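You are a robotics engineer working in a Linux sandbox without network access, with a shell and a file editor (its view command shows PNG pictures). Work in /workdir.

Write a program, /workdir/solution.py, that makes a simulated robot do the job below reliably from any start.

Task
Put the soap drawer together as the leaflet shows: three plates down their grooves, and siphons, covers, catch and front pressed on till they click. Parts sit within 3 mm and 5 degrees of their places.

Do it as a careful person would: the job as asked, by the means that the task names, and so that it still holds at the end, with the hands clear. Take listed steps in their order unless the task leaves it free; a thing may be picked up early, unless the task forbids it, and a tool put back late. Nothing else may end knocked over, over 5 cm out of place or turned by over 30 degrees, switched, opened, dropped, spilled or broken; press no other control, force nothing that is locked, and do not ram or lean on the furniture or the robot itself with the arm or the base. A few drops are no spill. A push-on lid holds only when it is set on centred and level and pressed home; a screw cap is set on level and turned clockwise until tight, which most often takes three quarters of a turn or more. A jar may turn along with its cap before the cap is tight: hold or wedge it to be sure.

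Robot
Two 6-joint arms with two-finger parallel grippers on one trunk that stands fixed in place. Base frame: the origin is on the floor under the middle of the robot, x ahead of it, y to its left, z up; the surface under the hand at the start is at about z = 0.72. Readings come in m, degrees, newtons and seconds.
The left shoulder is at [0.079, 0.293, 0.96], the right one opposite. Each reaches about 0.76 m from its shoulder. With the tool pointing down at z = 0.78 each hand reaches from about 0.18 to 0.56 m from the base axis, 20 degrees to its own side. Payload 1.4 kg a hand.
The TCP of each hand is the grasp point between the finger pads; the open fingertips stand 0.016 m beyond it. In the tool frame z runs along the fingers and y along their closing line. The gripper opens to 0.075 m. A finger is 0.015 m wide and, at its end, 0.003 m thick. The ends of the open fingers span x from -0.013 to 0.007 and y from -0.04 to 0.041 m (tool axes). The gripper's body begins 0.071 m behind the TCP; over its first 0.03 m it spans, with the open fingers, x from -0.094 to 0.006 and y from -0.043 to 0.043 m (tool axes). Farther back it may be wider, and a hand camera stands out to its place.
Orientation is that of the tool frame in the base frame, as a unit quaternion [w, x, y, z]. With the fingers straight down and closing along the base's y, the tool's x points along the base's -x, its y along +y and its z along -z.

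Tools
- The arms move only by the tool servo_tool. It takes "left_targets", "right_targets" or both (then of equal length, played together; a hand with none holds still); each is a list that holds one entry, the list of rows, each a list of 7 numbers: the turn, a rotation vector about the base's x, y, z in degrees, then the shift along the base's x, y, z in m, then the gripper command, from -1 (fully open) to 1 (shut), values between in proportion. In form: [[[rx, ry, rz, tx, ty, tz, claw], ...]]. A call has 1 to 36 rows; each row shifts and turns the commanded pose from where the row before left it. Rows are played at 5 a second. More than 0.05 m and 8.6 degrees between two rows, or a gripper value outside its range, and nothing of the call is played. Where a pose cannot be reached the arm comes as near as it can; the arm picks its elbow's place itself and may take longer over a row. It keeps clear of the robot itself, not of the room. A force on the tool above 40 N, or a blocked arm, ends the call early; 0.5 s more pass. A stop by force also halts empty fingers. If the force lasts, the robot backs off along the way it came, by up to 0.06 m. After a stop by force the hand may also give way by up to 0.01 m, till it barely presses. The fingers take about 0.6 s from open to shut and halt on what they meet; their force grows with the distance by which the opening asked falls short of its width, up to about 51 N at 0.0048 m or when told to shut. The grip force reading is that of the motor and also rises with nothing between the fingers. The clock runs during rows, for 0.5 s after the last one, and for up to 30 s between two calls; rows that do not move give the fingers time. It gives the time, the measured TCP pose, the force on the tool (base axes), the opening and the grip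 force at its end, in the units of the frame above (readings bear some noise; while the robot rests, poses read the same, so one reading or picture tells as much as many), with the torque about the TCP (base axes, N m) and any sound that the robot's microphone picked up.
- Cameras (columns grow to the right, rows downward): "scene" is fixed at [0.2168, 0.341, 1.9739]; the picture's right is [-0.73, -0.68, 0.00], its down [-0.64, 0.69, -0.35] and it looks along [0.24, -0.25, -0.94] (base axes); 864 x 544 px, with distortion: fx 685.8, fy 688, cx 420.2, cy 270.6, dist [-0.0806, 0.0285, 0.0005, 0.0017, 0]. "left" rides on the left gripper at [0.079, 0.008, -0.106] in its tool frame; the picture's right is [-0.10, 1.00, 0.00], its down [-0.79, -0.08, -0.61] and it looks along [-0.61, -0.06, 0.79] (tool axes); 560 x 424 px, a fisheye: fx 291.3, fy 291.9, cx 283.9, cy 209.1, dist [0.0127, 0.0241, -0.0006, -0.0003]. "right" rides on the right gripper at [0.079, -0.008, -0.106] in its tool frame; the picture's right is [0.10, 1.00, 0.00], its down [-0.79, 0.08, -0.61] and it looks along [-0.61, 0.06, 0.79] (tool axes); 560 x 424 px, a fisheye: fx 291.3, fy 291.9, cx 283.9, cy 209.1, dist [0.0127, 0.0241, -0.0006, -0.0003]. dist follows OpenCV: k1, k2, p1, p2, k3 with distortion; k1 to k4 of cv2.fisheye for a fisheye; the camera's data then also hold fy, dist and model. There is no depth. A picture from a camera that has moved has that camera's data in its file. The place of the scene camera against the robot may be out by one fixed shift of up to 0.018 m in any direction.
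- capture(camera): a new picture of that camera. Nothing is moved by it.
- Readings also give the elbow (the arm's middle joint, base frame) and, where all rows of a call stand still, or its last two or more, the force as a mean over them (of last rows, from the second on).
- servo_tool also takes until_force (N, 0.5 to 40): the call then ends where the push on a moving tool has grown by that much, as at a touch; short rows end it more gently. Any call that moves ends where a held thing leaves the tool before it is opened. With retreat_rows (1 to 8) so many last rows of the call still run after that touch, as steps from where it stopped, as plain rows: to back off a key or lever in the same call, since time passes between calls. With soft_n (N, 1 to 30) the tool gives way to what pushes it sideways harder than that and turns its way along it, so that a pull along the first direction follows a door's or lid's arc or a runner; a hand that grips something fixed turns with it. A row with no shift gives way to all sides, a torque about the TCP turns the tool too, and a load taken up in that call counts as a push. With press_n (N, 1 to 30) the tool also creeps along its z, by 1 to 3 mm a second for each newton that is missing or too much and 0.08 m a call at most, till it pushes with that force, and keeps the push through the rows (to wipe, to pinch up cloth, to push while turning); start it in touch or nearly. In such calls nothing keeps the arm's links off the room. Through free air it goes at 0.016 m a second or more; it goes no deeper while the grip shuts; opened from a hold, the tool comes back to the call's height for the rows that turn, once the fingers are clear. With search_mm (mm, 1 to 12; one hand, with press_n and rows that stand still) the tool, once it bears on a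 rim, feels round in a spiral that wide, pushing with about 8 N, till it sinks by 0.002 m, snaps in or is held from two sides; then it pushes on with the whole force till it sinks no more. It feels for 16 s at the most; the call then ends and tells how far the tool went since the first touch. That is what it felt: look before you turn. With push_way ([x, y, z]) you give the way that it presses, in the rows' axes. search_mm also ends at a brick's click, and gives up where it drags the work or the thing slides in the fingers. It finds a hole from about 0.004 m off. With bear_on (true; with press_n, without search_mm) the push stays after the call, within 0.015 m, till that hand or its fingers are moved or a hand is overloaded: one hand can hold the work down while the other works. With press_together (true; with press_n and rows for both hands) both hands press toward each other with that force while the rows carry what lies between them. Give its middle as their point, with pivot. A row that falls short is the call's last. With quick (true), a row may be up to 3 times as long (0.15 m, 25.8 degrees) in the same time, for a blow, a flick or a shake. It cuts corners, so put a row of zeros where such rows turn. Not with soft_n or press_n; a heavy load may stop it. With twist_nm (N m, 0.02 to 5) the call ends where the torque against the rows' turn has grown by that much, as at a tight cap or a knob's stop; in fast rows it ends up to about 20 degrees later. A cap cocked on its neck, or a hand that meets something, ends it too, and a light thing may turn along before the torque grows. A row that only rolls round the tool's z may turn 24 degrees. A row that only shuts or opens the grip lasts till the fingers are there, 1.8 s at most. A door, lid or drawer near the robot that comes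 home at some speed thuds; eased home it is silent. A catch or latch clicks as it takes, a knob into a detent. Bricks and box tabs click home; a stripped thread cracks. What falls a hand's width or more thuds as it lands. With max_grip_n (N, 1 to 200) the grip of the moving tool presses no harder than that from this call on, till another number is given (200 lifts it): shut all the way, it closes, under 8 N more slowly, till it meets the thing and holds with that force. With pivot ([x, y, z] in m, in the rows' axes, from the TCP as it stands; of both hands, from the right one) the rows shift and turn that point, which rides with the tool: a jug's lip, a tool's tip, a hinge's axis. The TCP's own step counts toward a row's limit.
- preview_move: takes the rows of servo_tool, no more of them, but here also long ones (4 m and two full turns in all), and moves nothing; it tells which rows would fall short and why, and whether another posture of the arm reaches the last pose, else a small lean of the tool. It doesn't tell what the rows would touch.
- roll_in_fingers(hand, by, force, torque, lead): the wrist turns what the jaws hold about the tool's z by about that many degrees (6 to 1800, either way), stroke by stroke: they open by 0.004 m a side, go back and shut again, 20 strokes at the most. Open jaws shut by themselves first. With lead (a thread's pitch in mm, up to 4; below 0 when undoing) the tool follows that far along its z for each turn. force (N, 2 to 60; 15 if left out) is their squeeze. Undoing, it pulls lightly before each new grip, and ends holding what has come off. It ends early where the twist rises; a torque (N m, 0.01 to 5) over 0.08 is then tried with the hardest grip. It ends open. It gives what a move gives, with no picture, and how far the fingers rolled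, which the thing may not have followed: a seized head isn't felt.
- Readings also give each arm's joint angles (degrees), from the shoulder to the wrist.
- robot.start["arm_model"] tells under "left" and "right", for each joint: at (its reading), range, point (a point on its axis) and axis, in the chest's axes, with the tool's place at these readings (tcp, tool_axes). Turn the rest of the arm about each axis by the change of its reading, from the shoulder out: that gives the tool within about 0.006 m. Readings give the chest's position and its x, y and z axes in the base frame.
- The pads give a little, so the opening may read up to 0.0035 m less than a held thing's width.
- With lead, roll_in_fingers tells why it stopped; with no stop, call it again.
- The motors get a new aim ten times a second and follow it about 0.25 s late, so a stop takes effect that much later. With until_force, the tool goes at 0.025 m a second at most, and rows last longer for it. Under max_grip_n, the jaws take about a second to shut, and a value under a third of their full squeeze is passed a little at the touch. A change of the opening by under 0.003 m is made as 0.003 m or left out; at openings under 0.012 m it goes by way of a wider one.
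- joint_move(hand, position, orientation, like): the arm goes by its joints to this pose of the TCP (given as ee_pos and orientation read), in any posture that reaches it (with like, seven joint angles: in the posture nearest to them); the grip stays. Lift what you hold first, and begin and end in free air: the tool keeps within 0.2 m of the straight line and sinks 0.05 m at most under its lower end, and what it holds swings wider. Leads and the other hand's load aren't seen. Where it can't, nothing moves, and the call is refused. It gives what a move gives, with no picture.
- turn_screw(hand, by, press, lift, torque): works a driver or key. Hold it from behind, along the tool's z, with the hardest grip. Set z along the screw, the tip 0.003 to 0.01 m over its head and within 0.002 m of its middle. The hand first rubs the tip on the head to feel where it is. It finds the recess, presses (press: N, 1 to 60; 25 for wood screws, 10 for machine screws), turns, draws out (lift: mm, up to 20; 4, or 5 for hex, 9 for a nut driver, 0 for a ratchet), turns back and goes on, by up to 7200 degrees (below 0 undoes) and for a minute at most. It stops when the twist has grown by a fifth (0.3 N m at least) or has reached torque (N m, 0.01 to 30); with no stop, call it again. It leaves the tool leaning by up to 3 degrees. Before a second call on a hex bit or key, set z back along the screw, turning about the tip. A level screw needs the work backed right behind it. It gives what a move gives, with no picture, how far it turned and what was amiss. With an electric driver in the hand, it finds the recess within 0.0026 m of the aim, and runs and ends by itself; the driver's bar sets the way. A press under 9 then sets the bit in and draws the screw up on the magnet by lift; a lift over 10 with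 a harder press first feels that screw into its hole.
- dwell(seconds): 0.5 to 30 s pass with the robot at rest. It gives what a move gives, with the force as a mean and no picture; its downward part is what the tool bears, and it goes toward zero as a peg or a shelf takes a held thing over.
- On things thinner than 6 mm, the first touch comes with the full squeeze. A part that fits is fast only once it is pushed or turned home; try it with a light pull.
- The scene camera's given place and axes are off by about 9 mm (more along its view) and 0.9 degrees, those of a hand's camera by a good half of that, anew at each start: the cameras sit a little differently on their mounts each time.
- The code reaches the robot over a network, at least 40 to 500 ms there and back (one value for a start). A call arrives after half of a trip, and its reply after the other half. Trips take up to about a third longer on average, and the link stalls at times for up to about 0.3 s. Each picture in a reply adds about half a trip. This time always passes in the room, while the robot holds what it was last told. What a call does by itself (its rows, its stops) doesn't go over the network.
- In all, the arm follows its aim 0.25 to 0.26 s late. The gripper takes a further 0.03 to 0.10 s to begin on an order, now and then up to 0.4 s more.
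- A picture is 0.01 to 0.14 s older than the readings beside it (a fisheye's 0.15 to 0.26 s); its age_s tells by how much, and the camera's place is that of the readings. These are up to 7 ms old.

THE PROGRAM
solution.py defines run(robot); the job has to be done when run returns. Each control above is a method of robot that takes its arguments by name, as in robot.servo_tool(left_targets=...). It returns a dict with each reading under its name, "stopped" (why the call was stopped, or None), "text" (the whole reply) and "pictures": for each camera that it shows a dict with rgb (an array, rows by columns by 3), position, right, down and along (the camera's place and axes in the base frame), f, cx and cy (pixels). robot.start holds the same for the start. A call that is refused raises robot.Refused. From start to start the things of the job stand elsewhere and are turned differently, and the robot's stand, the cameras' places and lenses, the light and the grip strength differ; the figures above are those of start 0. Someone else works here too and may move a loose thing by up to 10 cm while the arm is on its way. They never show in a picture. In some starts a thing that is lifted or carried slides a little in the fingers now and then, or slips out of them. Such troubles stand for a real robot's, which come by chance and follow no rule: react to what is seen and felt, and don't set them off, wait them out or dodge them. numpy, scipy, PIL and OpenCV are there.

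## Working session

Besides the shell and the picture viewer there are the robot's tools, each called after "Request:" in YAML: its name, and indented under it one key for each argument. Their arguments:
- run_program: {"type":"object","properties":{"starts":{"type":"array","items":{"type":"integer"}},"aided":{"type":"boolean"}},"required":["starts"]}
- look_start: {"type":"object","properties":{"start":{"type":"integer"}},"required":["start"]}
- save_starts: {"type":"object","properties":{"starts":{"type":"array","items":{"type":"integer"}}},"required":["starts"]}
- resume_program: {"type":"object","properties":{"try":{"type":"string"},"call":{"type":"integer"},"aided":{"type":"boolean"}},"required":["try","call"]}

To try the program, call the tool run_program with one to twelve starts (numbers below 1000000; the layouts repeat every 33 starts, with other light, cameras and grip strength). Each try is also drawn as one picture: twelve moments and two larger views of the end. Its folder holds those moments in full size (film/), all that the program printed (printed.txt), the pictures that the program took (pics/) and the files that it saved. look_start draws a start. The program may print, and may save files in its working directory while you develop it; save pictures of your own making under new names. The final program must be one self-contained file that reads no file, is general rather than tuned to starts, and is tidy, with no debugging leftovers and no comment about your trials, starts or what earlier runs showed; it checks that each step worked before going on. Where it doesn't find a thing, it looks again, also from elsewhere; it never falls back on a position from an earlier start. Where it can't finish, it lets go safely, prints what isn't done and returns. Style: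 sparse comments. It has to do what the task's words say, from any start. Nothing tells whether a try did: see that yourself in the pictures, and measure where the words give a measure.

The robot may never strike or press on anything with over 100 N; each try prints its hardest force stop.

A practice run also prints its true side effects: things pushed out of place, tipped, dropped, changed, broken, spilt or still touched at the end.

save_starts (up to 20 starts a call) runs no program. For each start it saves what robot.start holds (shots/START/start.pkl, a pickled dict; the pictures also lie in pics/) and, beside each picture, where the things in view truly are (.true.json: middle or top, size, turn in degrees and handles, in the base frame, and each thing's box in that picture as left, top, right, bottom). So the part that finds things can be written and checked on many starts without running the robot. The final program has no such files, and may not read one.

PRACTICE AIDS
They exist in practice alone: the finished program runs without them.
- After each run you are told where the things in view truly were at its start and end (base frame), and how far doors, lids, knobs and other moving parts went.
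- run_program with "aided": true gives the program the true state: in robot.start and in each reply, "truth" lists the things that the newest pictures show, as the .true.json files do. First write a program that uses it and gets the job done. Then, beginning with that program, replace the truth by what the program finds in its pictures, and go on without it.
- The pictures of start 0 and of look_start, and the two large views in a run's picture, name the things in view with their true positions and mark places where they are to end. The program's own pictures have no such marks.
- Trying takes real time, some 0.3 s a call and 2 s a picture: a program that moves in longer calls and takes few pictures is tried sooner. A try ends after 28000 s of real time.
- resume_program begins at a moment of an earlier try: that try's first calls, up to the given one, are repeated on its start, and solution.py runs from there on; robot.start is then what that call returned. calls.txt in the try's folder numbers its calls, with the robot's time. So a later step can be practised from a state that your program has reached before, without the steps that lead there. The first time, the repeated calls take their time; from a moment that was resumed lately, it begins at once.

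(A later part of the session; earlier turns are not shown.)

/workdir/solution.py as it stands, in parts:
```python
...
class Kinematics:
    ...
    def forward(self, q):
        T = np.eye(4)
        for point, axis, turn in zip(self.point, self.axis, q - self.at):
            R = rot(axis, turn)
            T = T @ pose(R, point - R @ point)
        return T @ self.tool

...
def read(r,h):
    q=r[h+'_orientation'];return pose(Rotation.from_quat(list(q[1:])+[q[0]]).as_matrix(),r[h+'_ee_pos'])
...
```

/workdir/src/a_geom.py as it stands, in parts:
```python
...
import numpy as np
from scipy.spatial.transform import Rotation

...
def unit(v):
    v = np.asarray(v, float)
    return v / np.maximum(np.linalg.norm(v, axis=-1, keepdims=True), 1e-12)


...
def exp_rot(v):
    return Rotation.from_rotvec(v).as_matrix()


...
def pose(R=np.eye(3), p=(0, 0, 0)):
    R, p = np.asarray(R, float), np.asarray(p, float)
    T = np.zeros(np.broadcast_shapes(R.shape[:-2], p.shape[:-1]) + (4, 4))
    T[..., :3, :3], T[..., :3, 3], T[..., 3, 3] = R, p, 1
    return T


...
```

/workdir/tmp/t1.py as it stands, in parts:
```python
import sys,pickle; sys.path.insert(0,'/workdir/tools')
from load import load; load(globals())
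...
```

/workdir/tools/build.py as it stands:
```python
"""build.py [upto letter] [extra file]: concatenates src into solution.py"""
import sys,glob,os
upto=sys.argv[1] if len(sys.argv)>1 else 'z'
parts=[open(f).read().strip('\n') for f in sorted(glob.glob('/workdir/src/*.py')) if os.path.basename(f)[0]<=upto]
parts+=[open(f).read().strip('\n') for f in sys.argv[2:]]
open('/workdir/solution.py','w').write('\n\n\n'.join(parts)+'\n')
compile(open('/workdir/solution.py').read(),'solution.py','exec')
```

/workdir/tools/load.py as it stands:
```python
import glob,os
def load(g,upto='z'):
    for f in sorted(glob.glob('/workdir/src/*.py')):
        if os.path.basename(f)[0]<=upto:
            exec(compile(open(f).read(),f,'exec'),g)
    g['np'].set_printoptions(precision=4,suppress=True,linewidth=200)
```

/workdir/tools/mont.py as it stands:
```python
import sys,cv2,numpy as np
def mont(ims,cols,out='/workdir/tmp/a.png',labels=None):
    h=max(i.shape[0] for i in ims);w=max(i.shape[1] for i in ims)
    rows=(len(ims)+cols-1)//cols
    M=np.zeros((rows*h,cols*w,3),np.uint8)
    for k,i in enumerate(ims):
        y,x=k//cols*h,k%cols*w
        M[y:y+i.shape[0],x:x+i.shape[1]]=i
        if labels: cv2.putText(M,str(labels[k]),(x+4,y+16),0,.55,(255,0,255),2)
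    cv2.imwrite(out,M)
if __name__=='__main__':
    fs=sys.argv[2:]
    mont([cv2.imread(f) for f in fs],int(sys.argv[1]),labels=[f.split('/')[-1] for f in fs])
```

View /workdir/tmp/a.png

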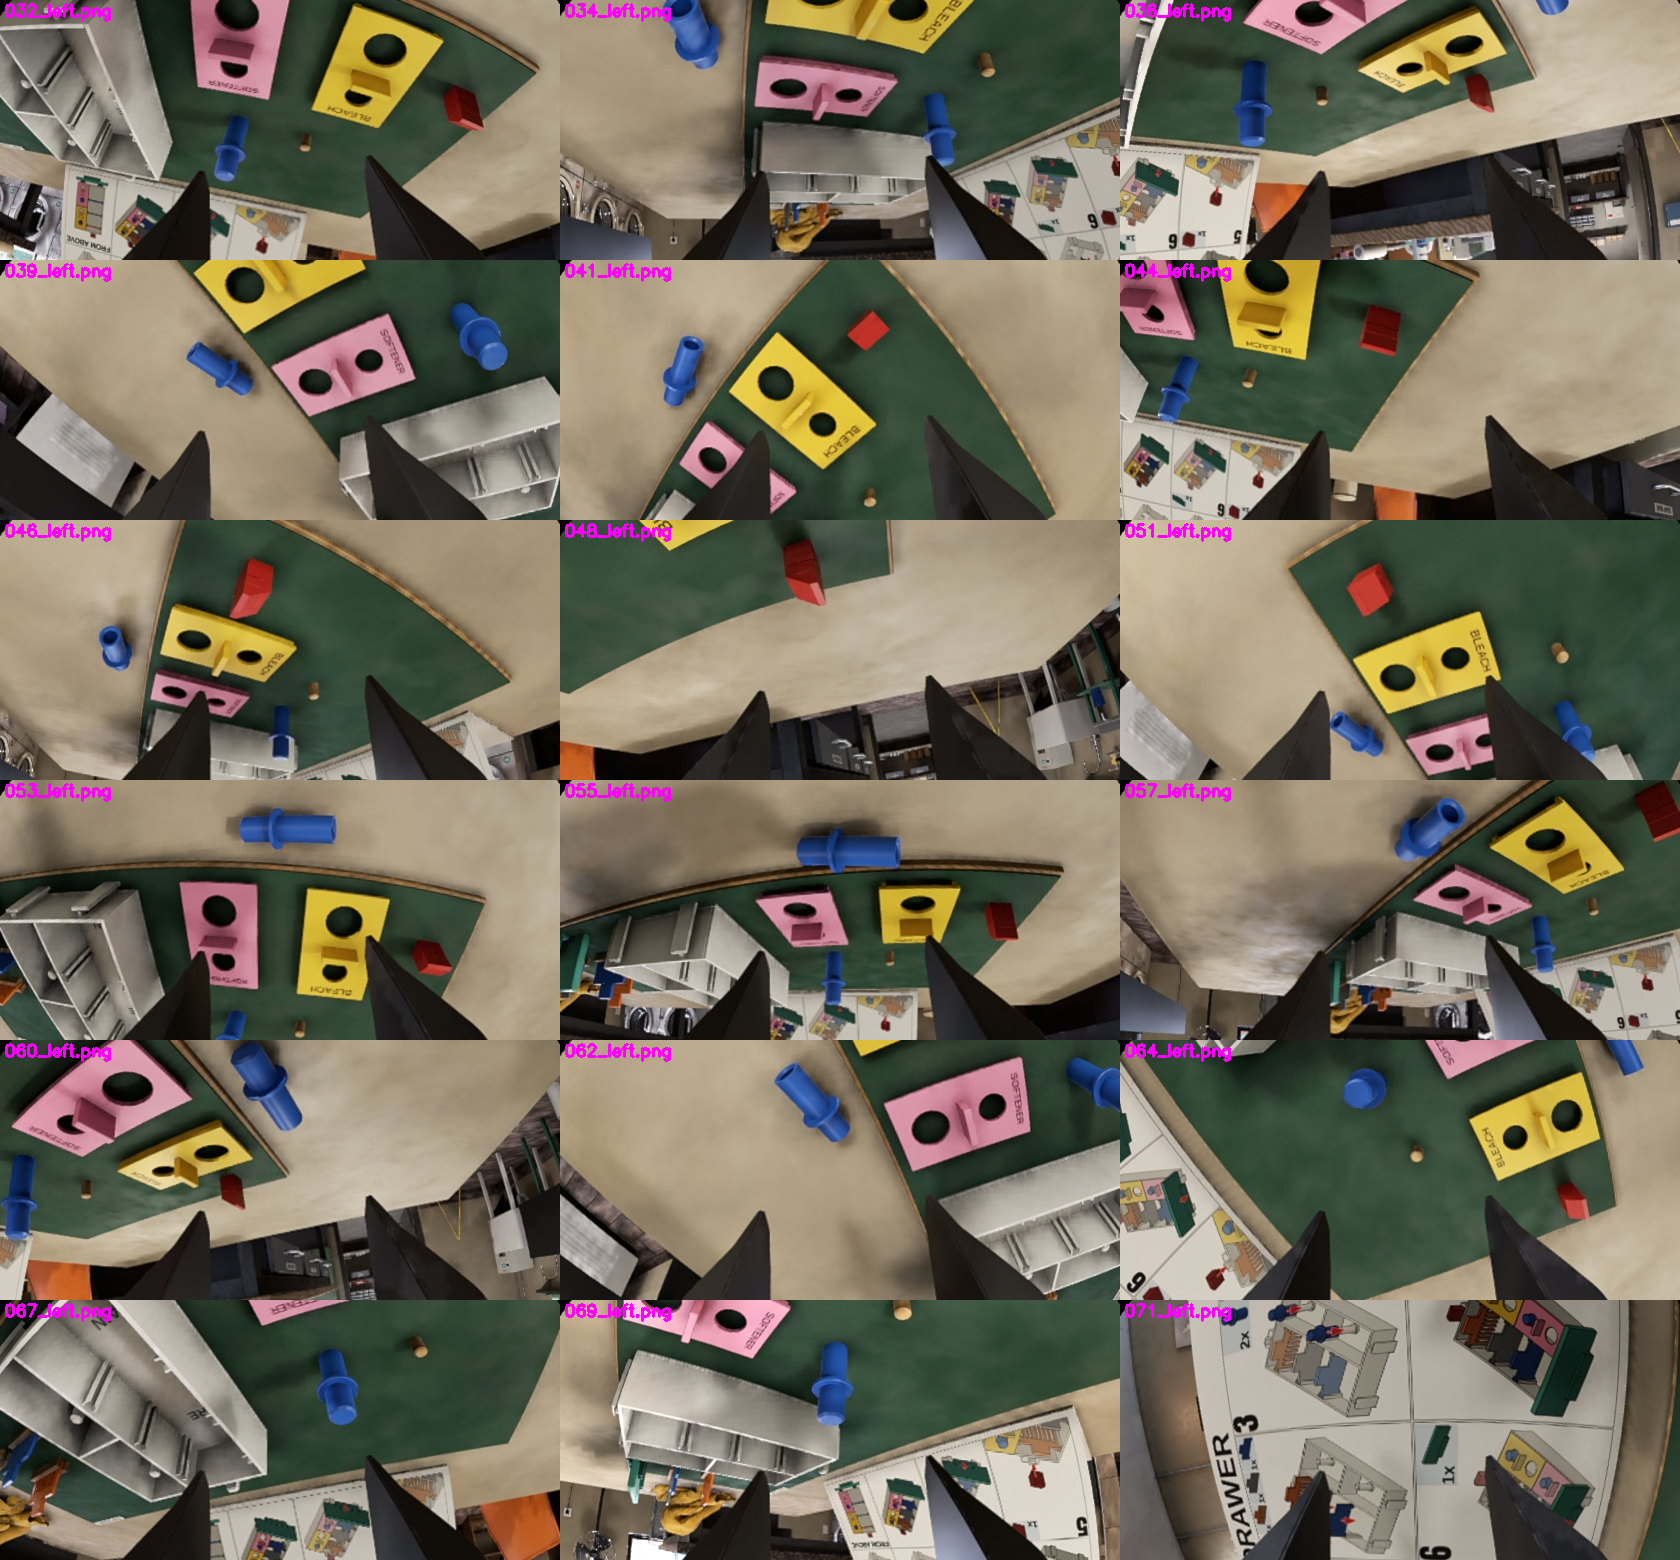

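View /workdir/tmp/b.png

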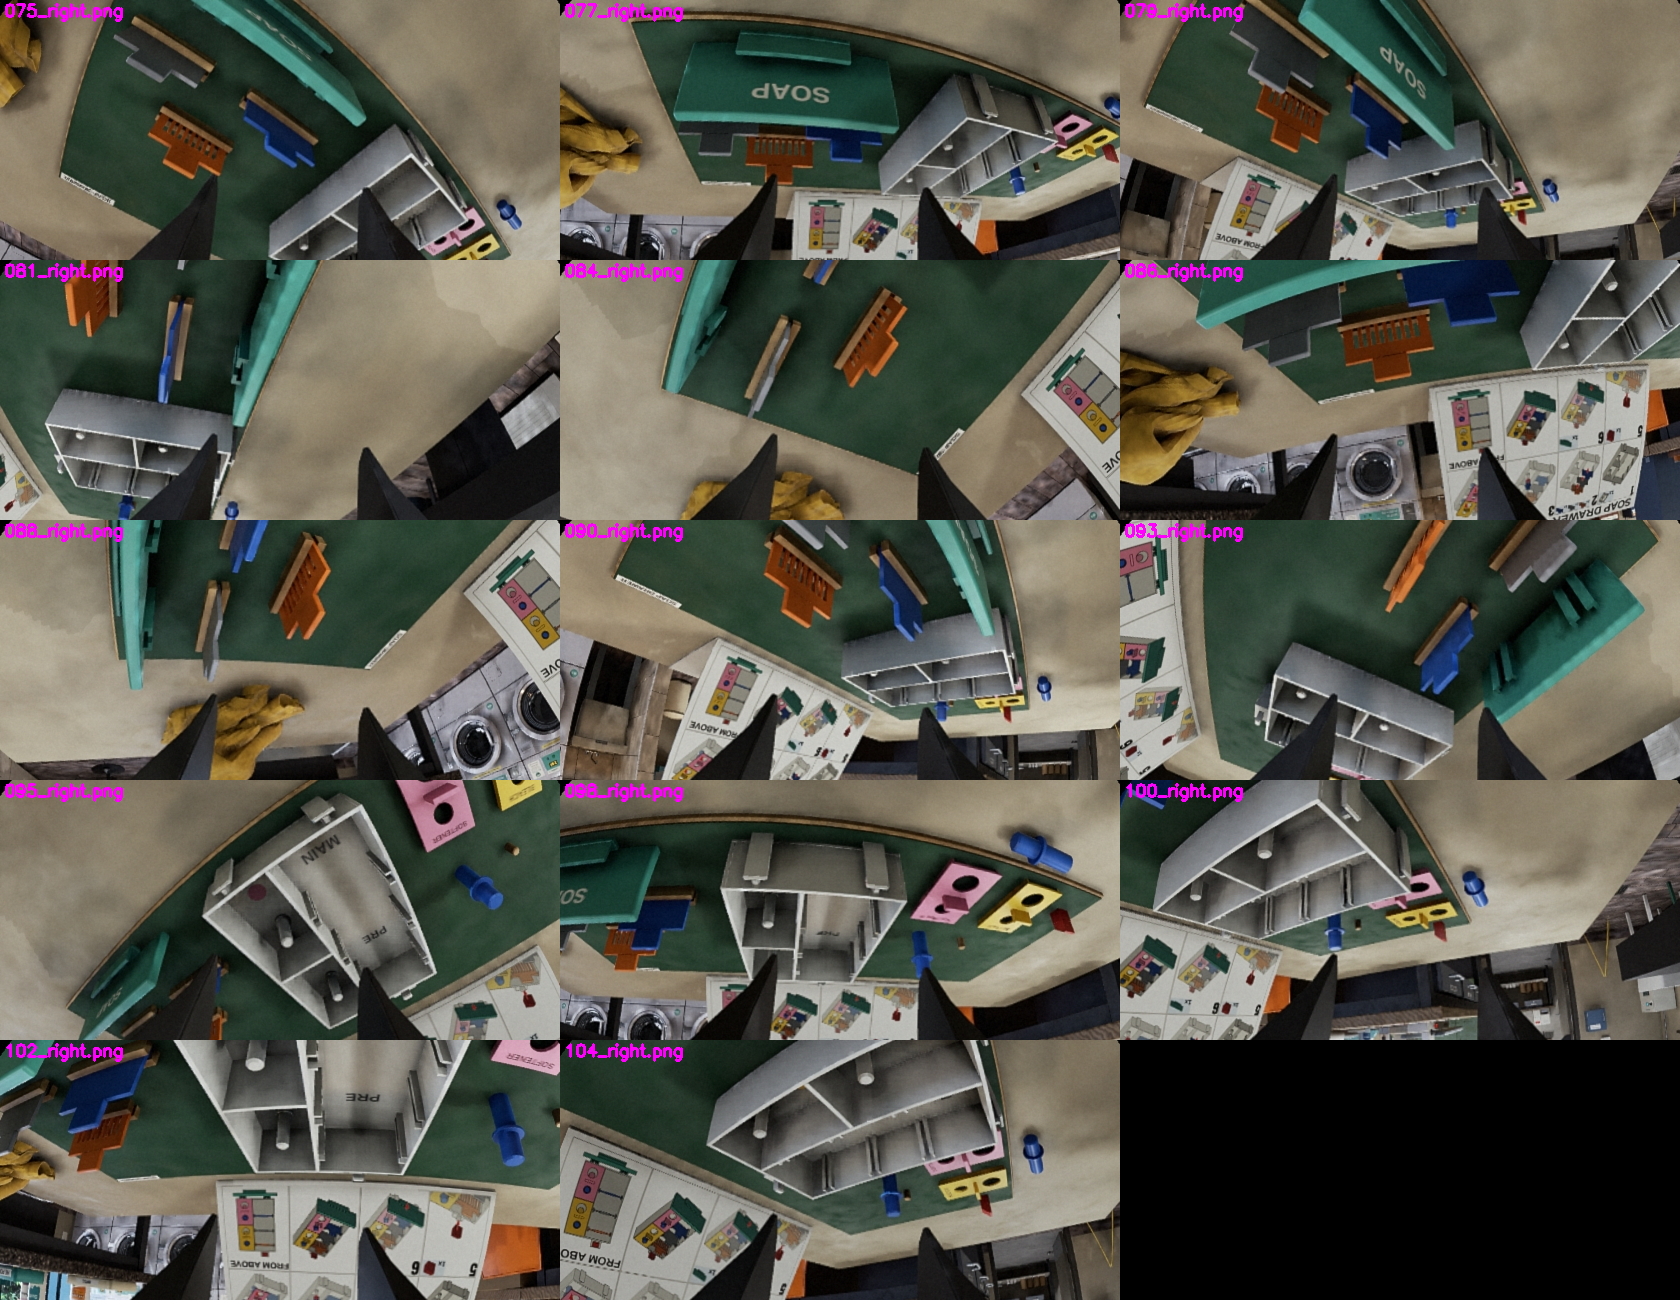

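```bash
cd /workdir && cat >> tools/mont.py <<'EOF'
def crop(f,cx,cy,r=40,size=400,gamma=1.0,flip=False):
    im=cv2.imread(f) if isinstance(f,str) else f
    s=size/(2*r)
    M=np.array([[s,0,size/2-s*cx],[0,s,size/2-s*cy]])
    o=cv2.warpAffine(im,M,(size,size),flags=cv2.INTER_CUBIC)
    o=(255*(o/255.)**gamma).astype(np.uint8)
    return o[::-1,::-1].copy() if flip else o
EOF
cat > tmp/t2.py <<'EOF'
import sys,glob,cv2; sys.path.insert(0,'tools')
from mont import *
P='runs/003_start3/pics/'
L=[('016_left',100,103,35,1),('027_left',338,55,45,1),('025_left',268,105,30,1),('027_left',185,100,55,1),('046_left',252,68,38,.6),('048_left',244,52,38,.6),('044_left',260,70,35,.6),('095_right',325,30,45,1),('057_left',310,50,45,.7),('093_right',465,80,60,.7),('086_right',268,85,55,.7),('057_left',450,60,65,.7)]
mont([crop(P+f+'.png',x,y,r,380,g,True) for f,x,y,r,g in L],4,labels=[l[0] for l in L])
EOF
python3 tmp/t2.py
```

```text
(no output)
```

View /workdir/tmp/a.png

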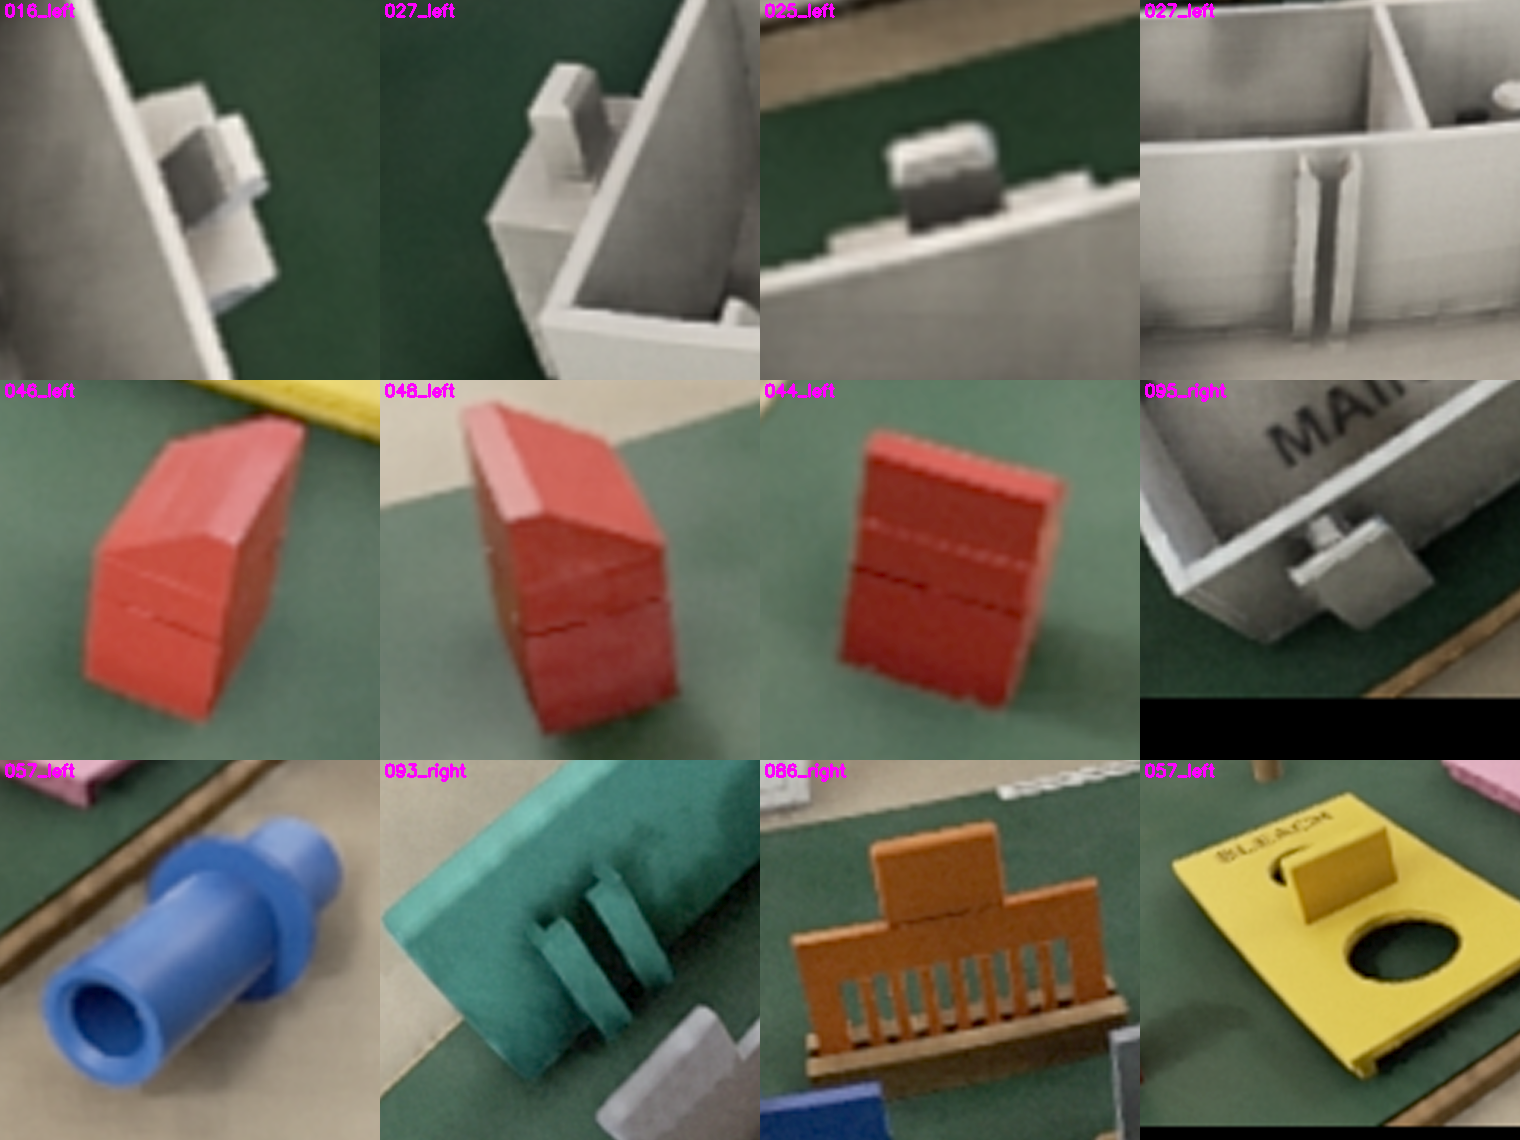

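```bash
cd /workdir
cat > src/c_shape.py <<'EOF'
def box(x0, x1, y0, y1, z0, z1):
    return np.array(list(itertools.product((x0, x1), (y0, y1), (z0, z1))), float)


def cylinder(radius, z0, z1, x=0, y=0, sides=24):
    a = np.arange(sides) * 2 * np.pi / sides
    return np.array([(x + radius * np.cos(t), y + radius * np.sin(t), z) for z in (z0, z1) for t in a])


def prism(outline, y0, y1):
    return np.array([(x, y, z) for y in (y0, y1) for x, z in outline], float)


class Shape:
    """A union of convex pieces, given by their corners in millimetres, with points along its edges."""

    def __init__(self, pieces, step=2.0):
        self.pieces = [np.asarray(p, float) / 1000 for p in pieces]
        self.corners = np.vstack(self.pieces)
        self.low, self.high = self.corners.min(0), self.corners.max(0)
        self.middle, self.radius = (self.low + self.high) / 2, np.linalg.norm(self.high - self.low) / 2
        planes, rows, count = [], [], 0
        for piece in self.pieces:
            hull = ConvexHull(piece)
            planes.append(np.unique(hull.equations.round(7), axis=0))
            for f, (simplex, others) in enumerate(zip(hull.simplices, hull.neighbors)):
                for k, g in enumerate(others):
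                    m, n = hull.equations[f, :3], hull.equations[g, :3]
                    if f < g and m @ n < 0.9999:
                        i, j = np.delete(simplex, k)
                        if np.cross(m, n) @ (piece[j] - piece[i]) < 0:
                            i, j = j, i
                        parts = max(1, round(np.linalg.norm(piece[j] - piece[i]) * 1000 / step))
                        rows += [(count + i, count + j, (s + 0.5) / parts, *m, *n) for s in range(parts)]
            count += len(piece)
        self.planes = np.vstack(planes).astype(np.float32)
        self.first = np.cumsum([0] + [len(p) for p in planes[:-1]])
        rows = np.array(rows)
        a, b, m, n = self.corners[rows[:, 0].astype(int)], self.corners[rows[:, 1].astype(int)], rows[:, 3:6], rows[:, 6:9]
        points, along = a + rows[:, 2:3] * (b - a), unit(b - a)
        probes = (m + 0.3 * np.cross(m, along), n - 0.3 * np.cross(n, along), unit(m + n))
        free = np.all([self.distance(points + 1e-4 * p) > 0 for p in probes], axis=0)
        self.points, self.along, self.faces = points[free], along[free], np.stack([m, n], 1)[free]
        self.rows = rows[free]

    def distance(self, points):
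        heights = self.planes[:, :3] @ points.T.astype(np.float32) + self.planes[:, 3:]
        return np.min([h.max(0) for h in np.split(heights, self.first[1:])], axis=0)

    def hit(self, origin, rays):
        """The multiple of each ray at which it first enters the shape."""
        out = np.full(len(rays), np.inf)
        near = np.linalg.norm(np.cross(unit(rays), self.middle - origin), axis=1) < self.radius
        if near.any():
            rate = self.planes[:, :3] @ rays[near].T.astype(np.float32) + np.float32(1e-12)
            t = -(self.planes[:, :3] @ origin.astype(np.float32) + self.planes[:, 3])[:, None] / rate
            enter = np.array([e.max(0) for e in np.split(np.where(rate < 0, t, 0), self.first[1:])])
            leave = np.array([e.min(0) for e in np.split(np.where(rate > 0, t, 1e9), self.first[1:])])
            out[near] = np.where(enter < leave, enter, np.inf).min(0)
        return out
EOF
sed -i 's/^from scipy.spatial.transform import Rotation/from scipy.spatial import ConvexHull\nfrom scipy.spatial.transform import Rotation/' src/a_geom.py
cat > src/e_view.py <<'EOF'
class View:
    """One picture, its lens and the camera's pose."""

    def __init__(self, picture):
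        self.rgb = np.asarray(picture['rgb'], np.float32)
        self.size = np.array(self.rgb.shape[1::-1])
        self.focal = np.array([picture['f'], picture.get('fy', picture['f'])])
        self.centre = np.array([picture['cx'], picture['cy']])
        self.dist = np.array(picture.get('dist', np.zeros(5)), float)
        self.fisheye = picture.get('model') == 'fisheye'
        axes = np.stack([picture['right'], picture['down'], picture['along']], 1)
        self.read = pose(Rotation.from_matrix(axes).as_matrix(), picture['position'])
        self.T = self.read.copy()

    def lens(self, p):
        k = self.dist
        if self.fisheye:
            r = np.maximum(np.hypot(p[..., 0], p[..., 1]), 1e-9)
            t = np.minimum(np.arctan2(r, p[..., 2]), 1.7)
            s = t * t
            xy = p[..., :2] * (t * (1 + s * (k[0] + s * (k[1] + s * (k[2] + s * k[3])))) / r)[..., None]
        else:
            x, y = np.moveaxis(p[..., :2] / np.maximum(p[..., 2:], 1e-3), -1, 0)
            s = x * x + y * y
            g = 1 + s * (k[0] + s * (k[1] + s * k[4]))
            xy = np.stack([x * g + 2 * k[2] * x * y + k[3] * (s + 2 * x * x),
                           y * g + k[2] * (s + 2 * y * y) + 2 * k[3] * x * y], -1)
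        return xy * self.focal + self.centre

    def project(self, points):
        return self.lens((points - self.T[:3, 3]) @ self.T[:3, :3])

    def rays(self, pixels):
        xy = ((np.asarray(pixels, float) - self.centre) / self.focal).reshape(-1, 1, 2)
        xy = (cv2.fisheye if self.fisheye else cv2).undistortPoints(xy, np.eye(3), self.dist).reshape(-1, 2)
        return unit(np.c_[xy, np.ones(len(xy))]) @ self.T[:3, :3].T

    def on_level(self, pixels, z):
        rays = self.rays(pixels)
        return self.T[:3, 3] + rays * ((z - self.T[2, 3]) / np.minimum(rays[:, 2:], -1e-3))

    def inside(self, pixels, border=3):
        return ((pixels >= border) & (pixels <= self.size - 1 - border)).all(-1)


def sample(image, pixels):
    grid = pixels.reshape(len(pixels), -1, 2).astype(np.float32)
    values = cv2.remap(image, grid, None, cv2.INTER_LINEAR, borderMode=cv2.BORDER_REPLICATE)
    return values.reshape(pixels.shape[:-1] + image.shape[2:])
EOF
cat >> tools/load.py <<'EOF'
def picture(f):
    import json,cv2
    d=json.load(open(f[:-4]+'.json'));d['rgb']=cv2.imread(f)[...,::-1].copy();return d
EOF
cat > tmp/t3.py <<'EOF'
import sys; sys.path.insert(0,'/workdir/tools')
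from load import *; load(globals()); from mont import *
from scipy.optimize import least_squares
P='runs/003_start3/pics/'
# rim corners: FR(-,-) FL(-,+) BR(+,-) BL(+,+)
obs={'095_right':{'FR':(203,135),'FL':(359,15),'BR':(331,247),'BL':(436,193)},
 '009_left':{'FR':(243,122),'BL':(522,189)},
 '023_left':{'FR':(103,147),'BR':(427,45)},
 '104_right':{'BR':(147,104),'BL':(254,158),'FL':(438,107)},
 '007_left':{'FR':(133,56),'FL':(383,62),'BR':(198,165),'BL':(328,167)}}
obs={k:obs[k] for k in ('095_right','007_left')}
V={k:View(picture(P+k+'.png')) for k in obs}
def res(x):
    L=x[0];r=[]
    C={'FR':(-L,-.066,.05),'FL':(-L,.066,.05),'BR':(L,-.066,.05),'BL':(L,.066,.05)}
    for i,k in enumerate(obs):
        v=V[k];d=x[1+6*i:7+6*i]
        v.T=pose(exp_rot(d[:3])@v.read[:3,:3],v.read[:3,3]+d[3:]-[.538,.05,.728])
        for c,uv in obs[k].items(): r+=list(v.project(np.array(C[c]))-uv)
    return r
s=least_squares(res,[.095]+[0]*12);print(s.x,s.fun)
res(s.x)
v=V['095_right']
ims=[]
for z in (.05,.04):
    X,Y=np.meshgrid(np.arange(-120,130,.2),np.arange(80,-80,-.2)[:800])
    im=sample(v.rgb,v.project(np.stack([X/1e3,Y/1e3,0*X+z],-1)))[...,::-1].astype(np.uint8).copy()
    for x in range(-120,130,10):
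        cv2.line(im,(int((x+120)*5),0),(int((x+120)*5),800),(0,0,255) if x%50==0 else (0,255,255),1) ;cv2.putText(im,str(x),(int((x+120)*5),12),0,.4,(255,255,255))
    for y in range(-80,80,10):
        cv2.line(im,(0,(80-y)*5),(1250,(80-y)*5),(0,0,255) if y%50==0 else (0,255,255),1);cv2.putText(im,str(y),(0,(80-y)*5),0,.4,(255,255,255))
    ims.append(im)
mont(ims[:1],1)
EOF
python3 tmp/t3.py
```

```text
[ 0.0913  0.0725  0.0233 -0.0826  0.0123  0.0074  0.0081  0.0277  0.0652  0.0232  0.0292 -0.      0.0117] [-1.5928 -1.9139  0.3127  3.6038 -2.1018  1.8994  3.5498 -3.9056 -0.7787  0.3229  1.0772 -0.7453  4.2283 -0.5266 -4.5796  1.0117]
```

View /workdir/tmp/a.png

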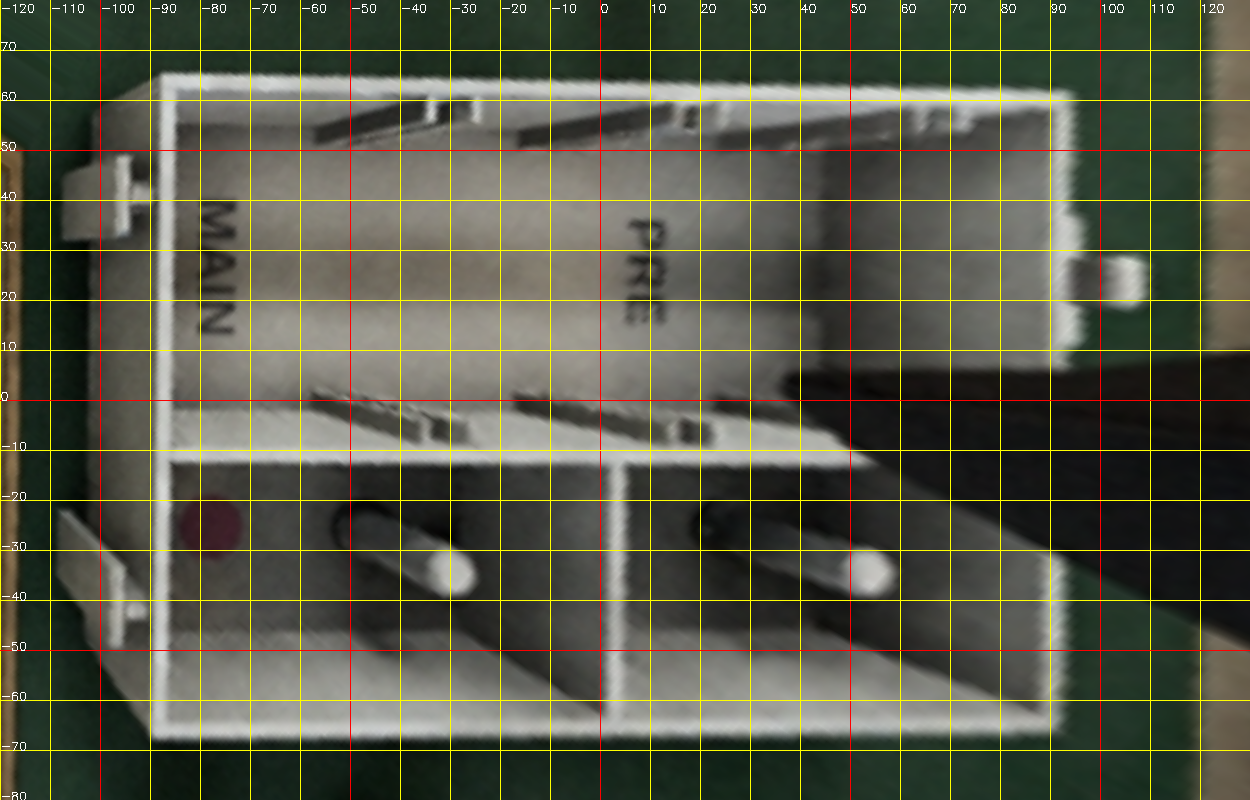

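```bash
cd /workdir && cat > tmp/t4.py <<'EOF'
import sys,json; sys.path.insert(0,'/workdir/tools')
from load import *; load(globals()); from mont import *
# colour statistics: hue/sat scatter over all starts
H=np.zeros((256,180))
for s in range(33):
    for c in ('scene','left','right'):
        f=f'shots/{s}/pics/000_{c}'
        im=cv2.GaussianBlur(cv2.imread(f+'.png'),(0,0),.7);hsv=cv2.cvtColor(im,cv2.COLOR_BGR2HSV)
        m=np.zeros(im.shape[:2],bool)
        for t in json.load(open(f+'.true.json'))['things']:
            if 'shirt' in t['name'] or 'board' in t['name']: continue
            l,u,r,b=t['box'];m[u:b,l:r]=1
        m&=hsv[...,2]>45
        np.add.at(H,(hsv[m][:,1],hsv[m][:,0]%180),1)
im=cv2.applyColorMap((np.log1p(H)/np.log1p(H.max())*255).astype(np.uint8),cv2.COLORMAP_TURBO)
im=cv2.resize(im,(1080,512),interpolation=cv2.INTER_NEAREST)
for h in range(0,360,20): cv2.putText(im,str(h),(h*3,505),0,.4,(255,255,255));cv2.line(im,(h*3,490),(h*3,512),(255,255,255))
for s in range(0,10): cv2.putText(im,str(s/10),(800,int(s*51.2)+4),0,.4,(255,255,255))
cv2.imwrite('tmp/a.png',im)
EOF
python3 tmp/t4.py
```

```text
Traceback (most recent call last):
  File "/workdir/tmp/t4.py", line 12, in <module>
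    l,u,r,b=t['box'];m[u:b,l:r]=1
            ~^^^^^^^
KeyError: 'box'
```

View /workdir/tmp/a.png

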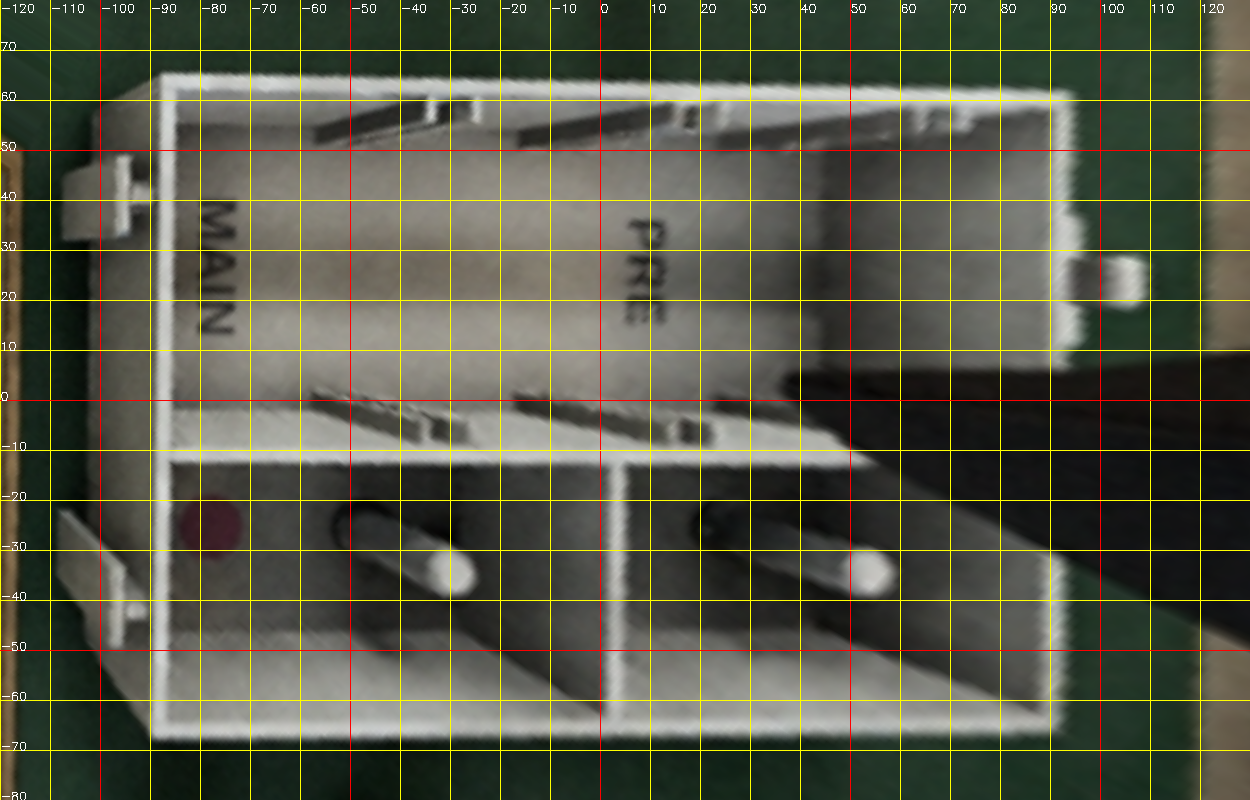

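```bash
cd /workdir && sed -i "s/if 'shirt' in t\['name'\] or/if 'box' not in t or 'shirt' in t['name'] or/" tmp/t4.py && rm tmp/a.png; python3 tmp/t4.py
```

```text
(no output)
```

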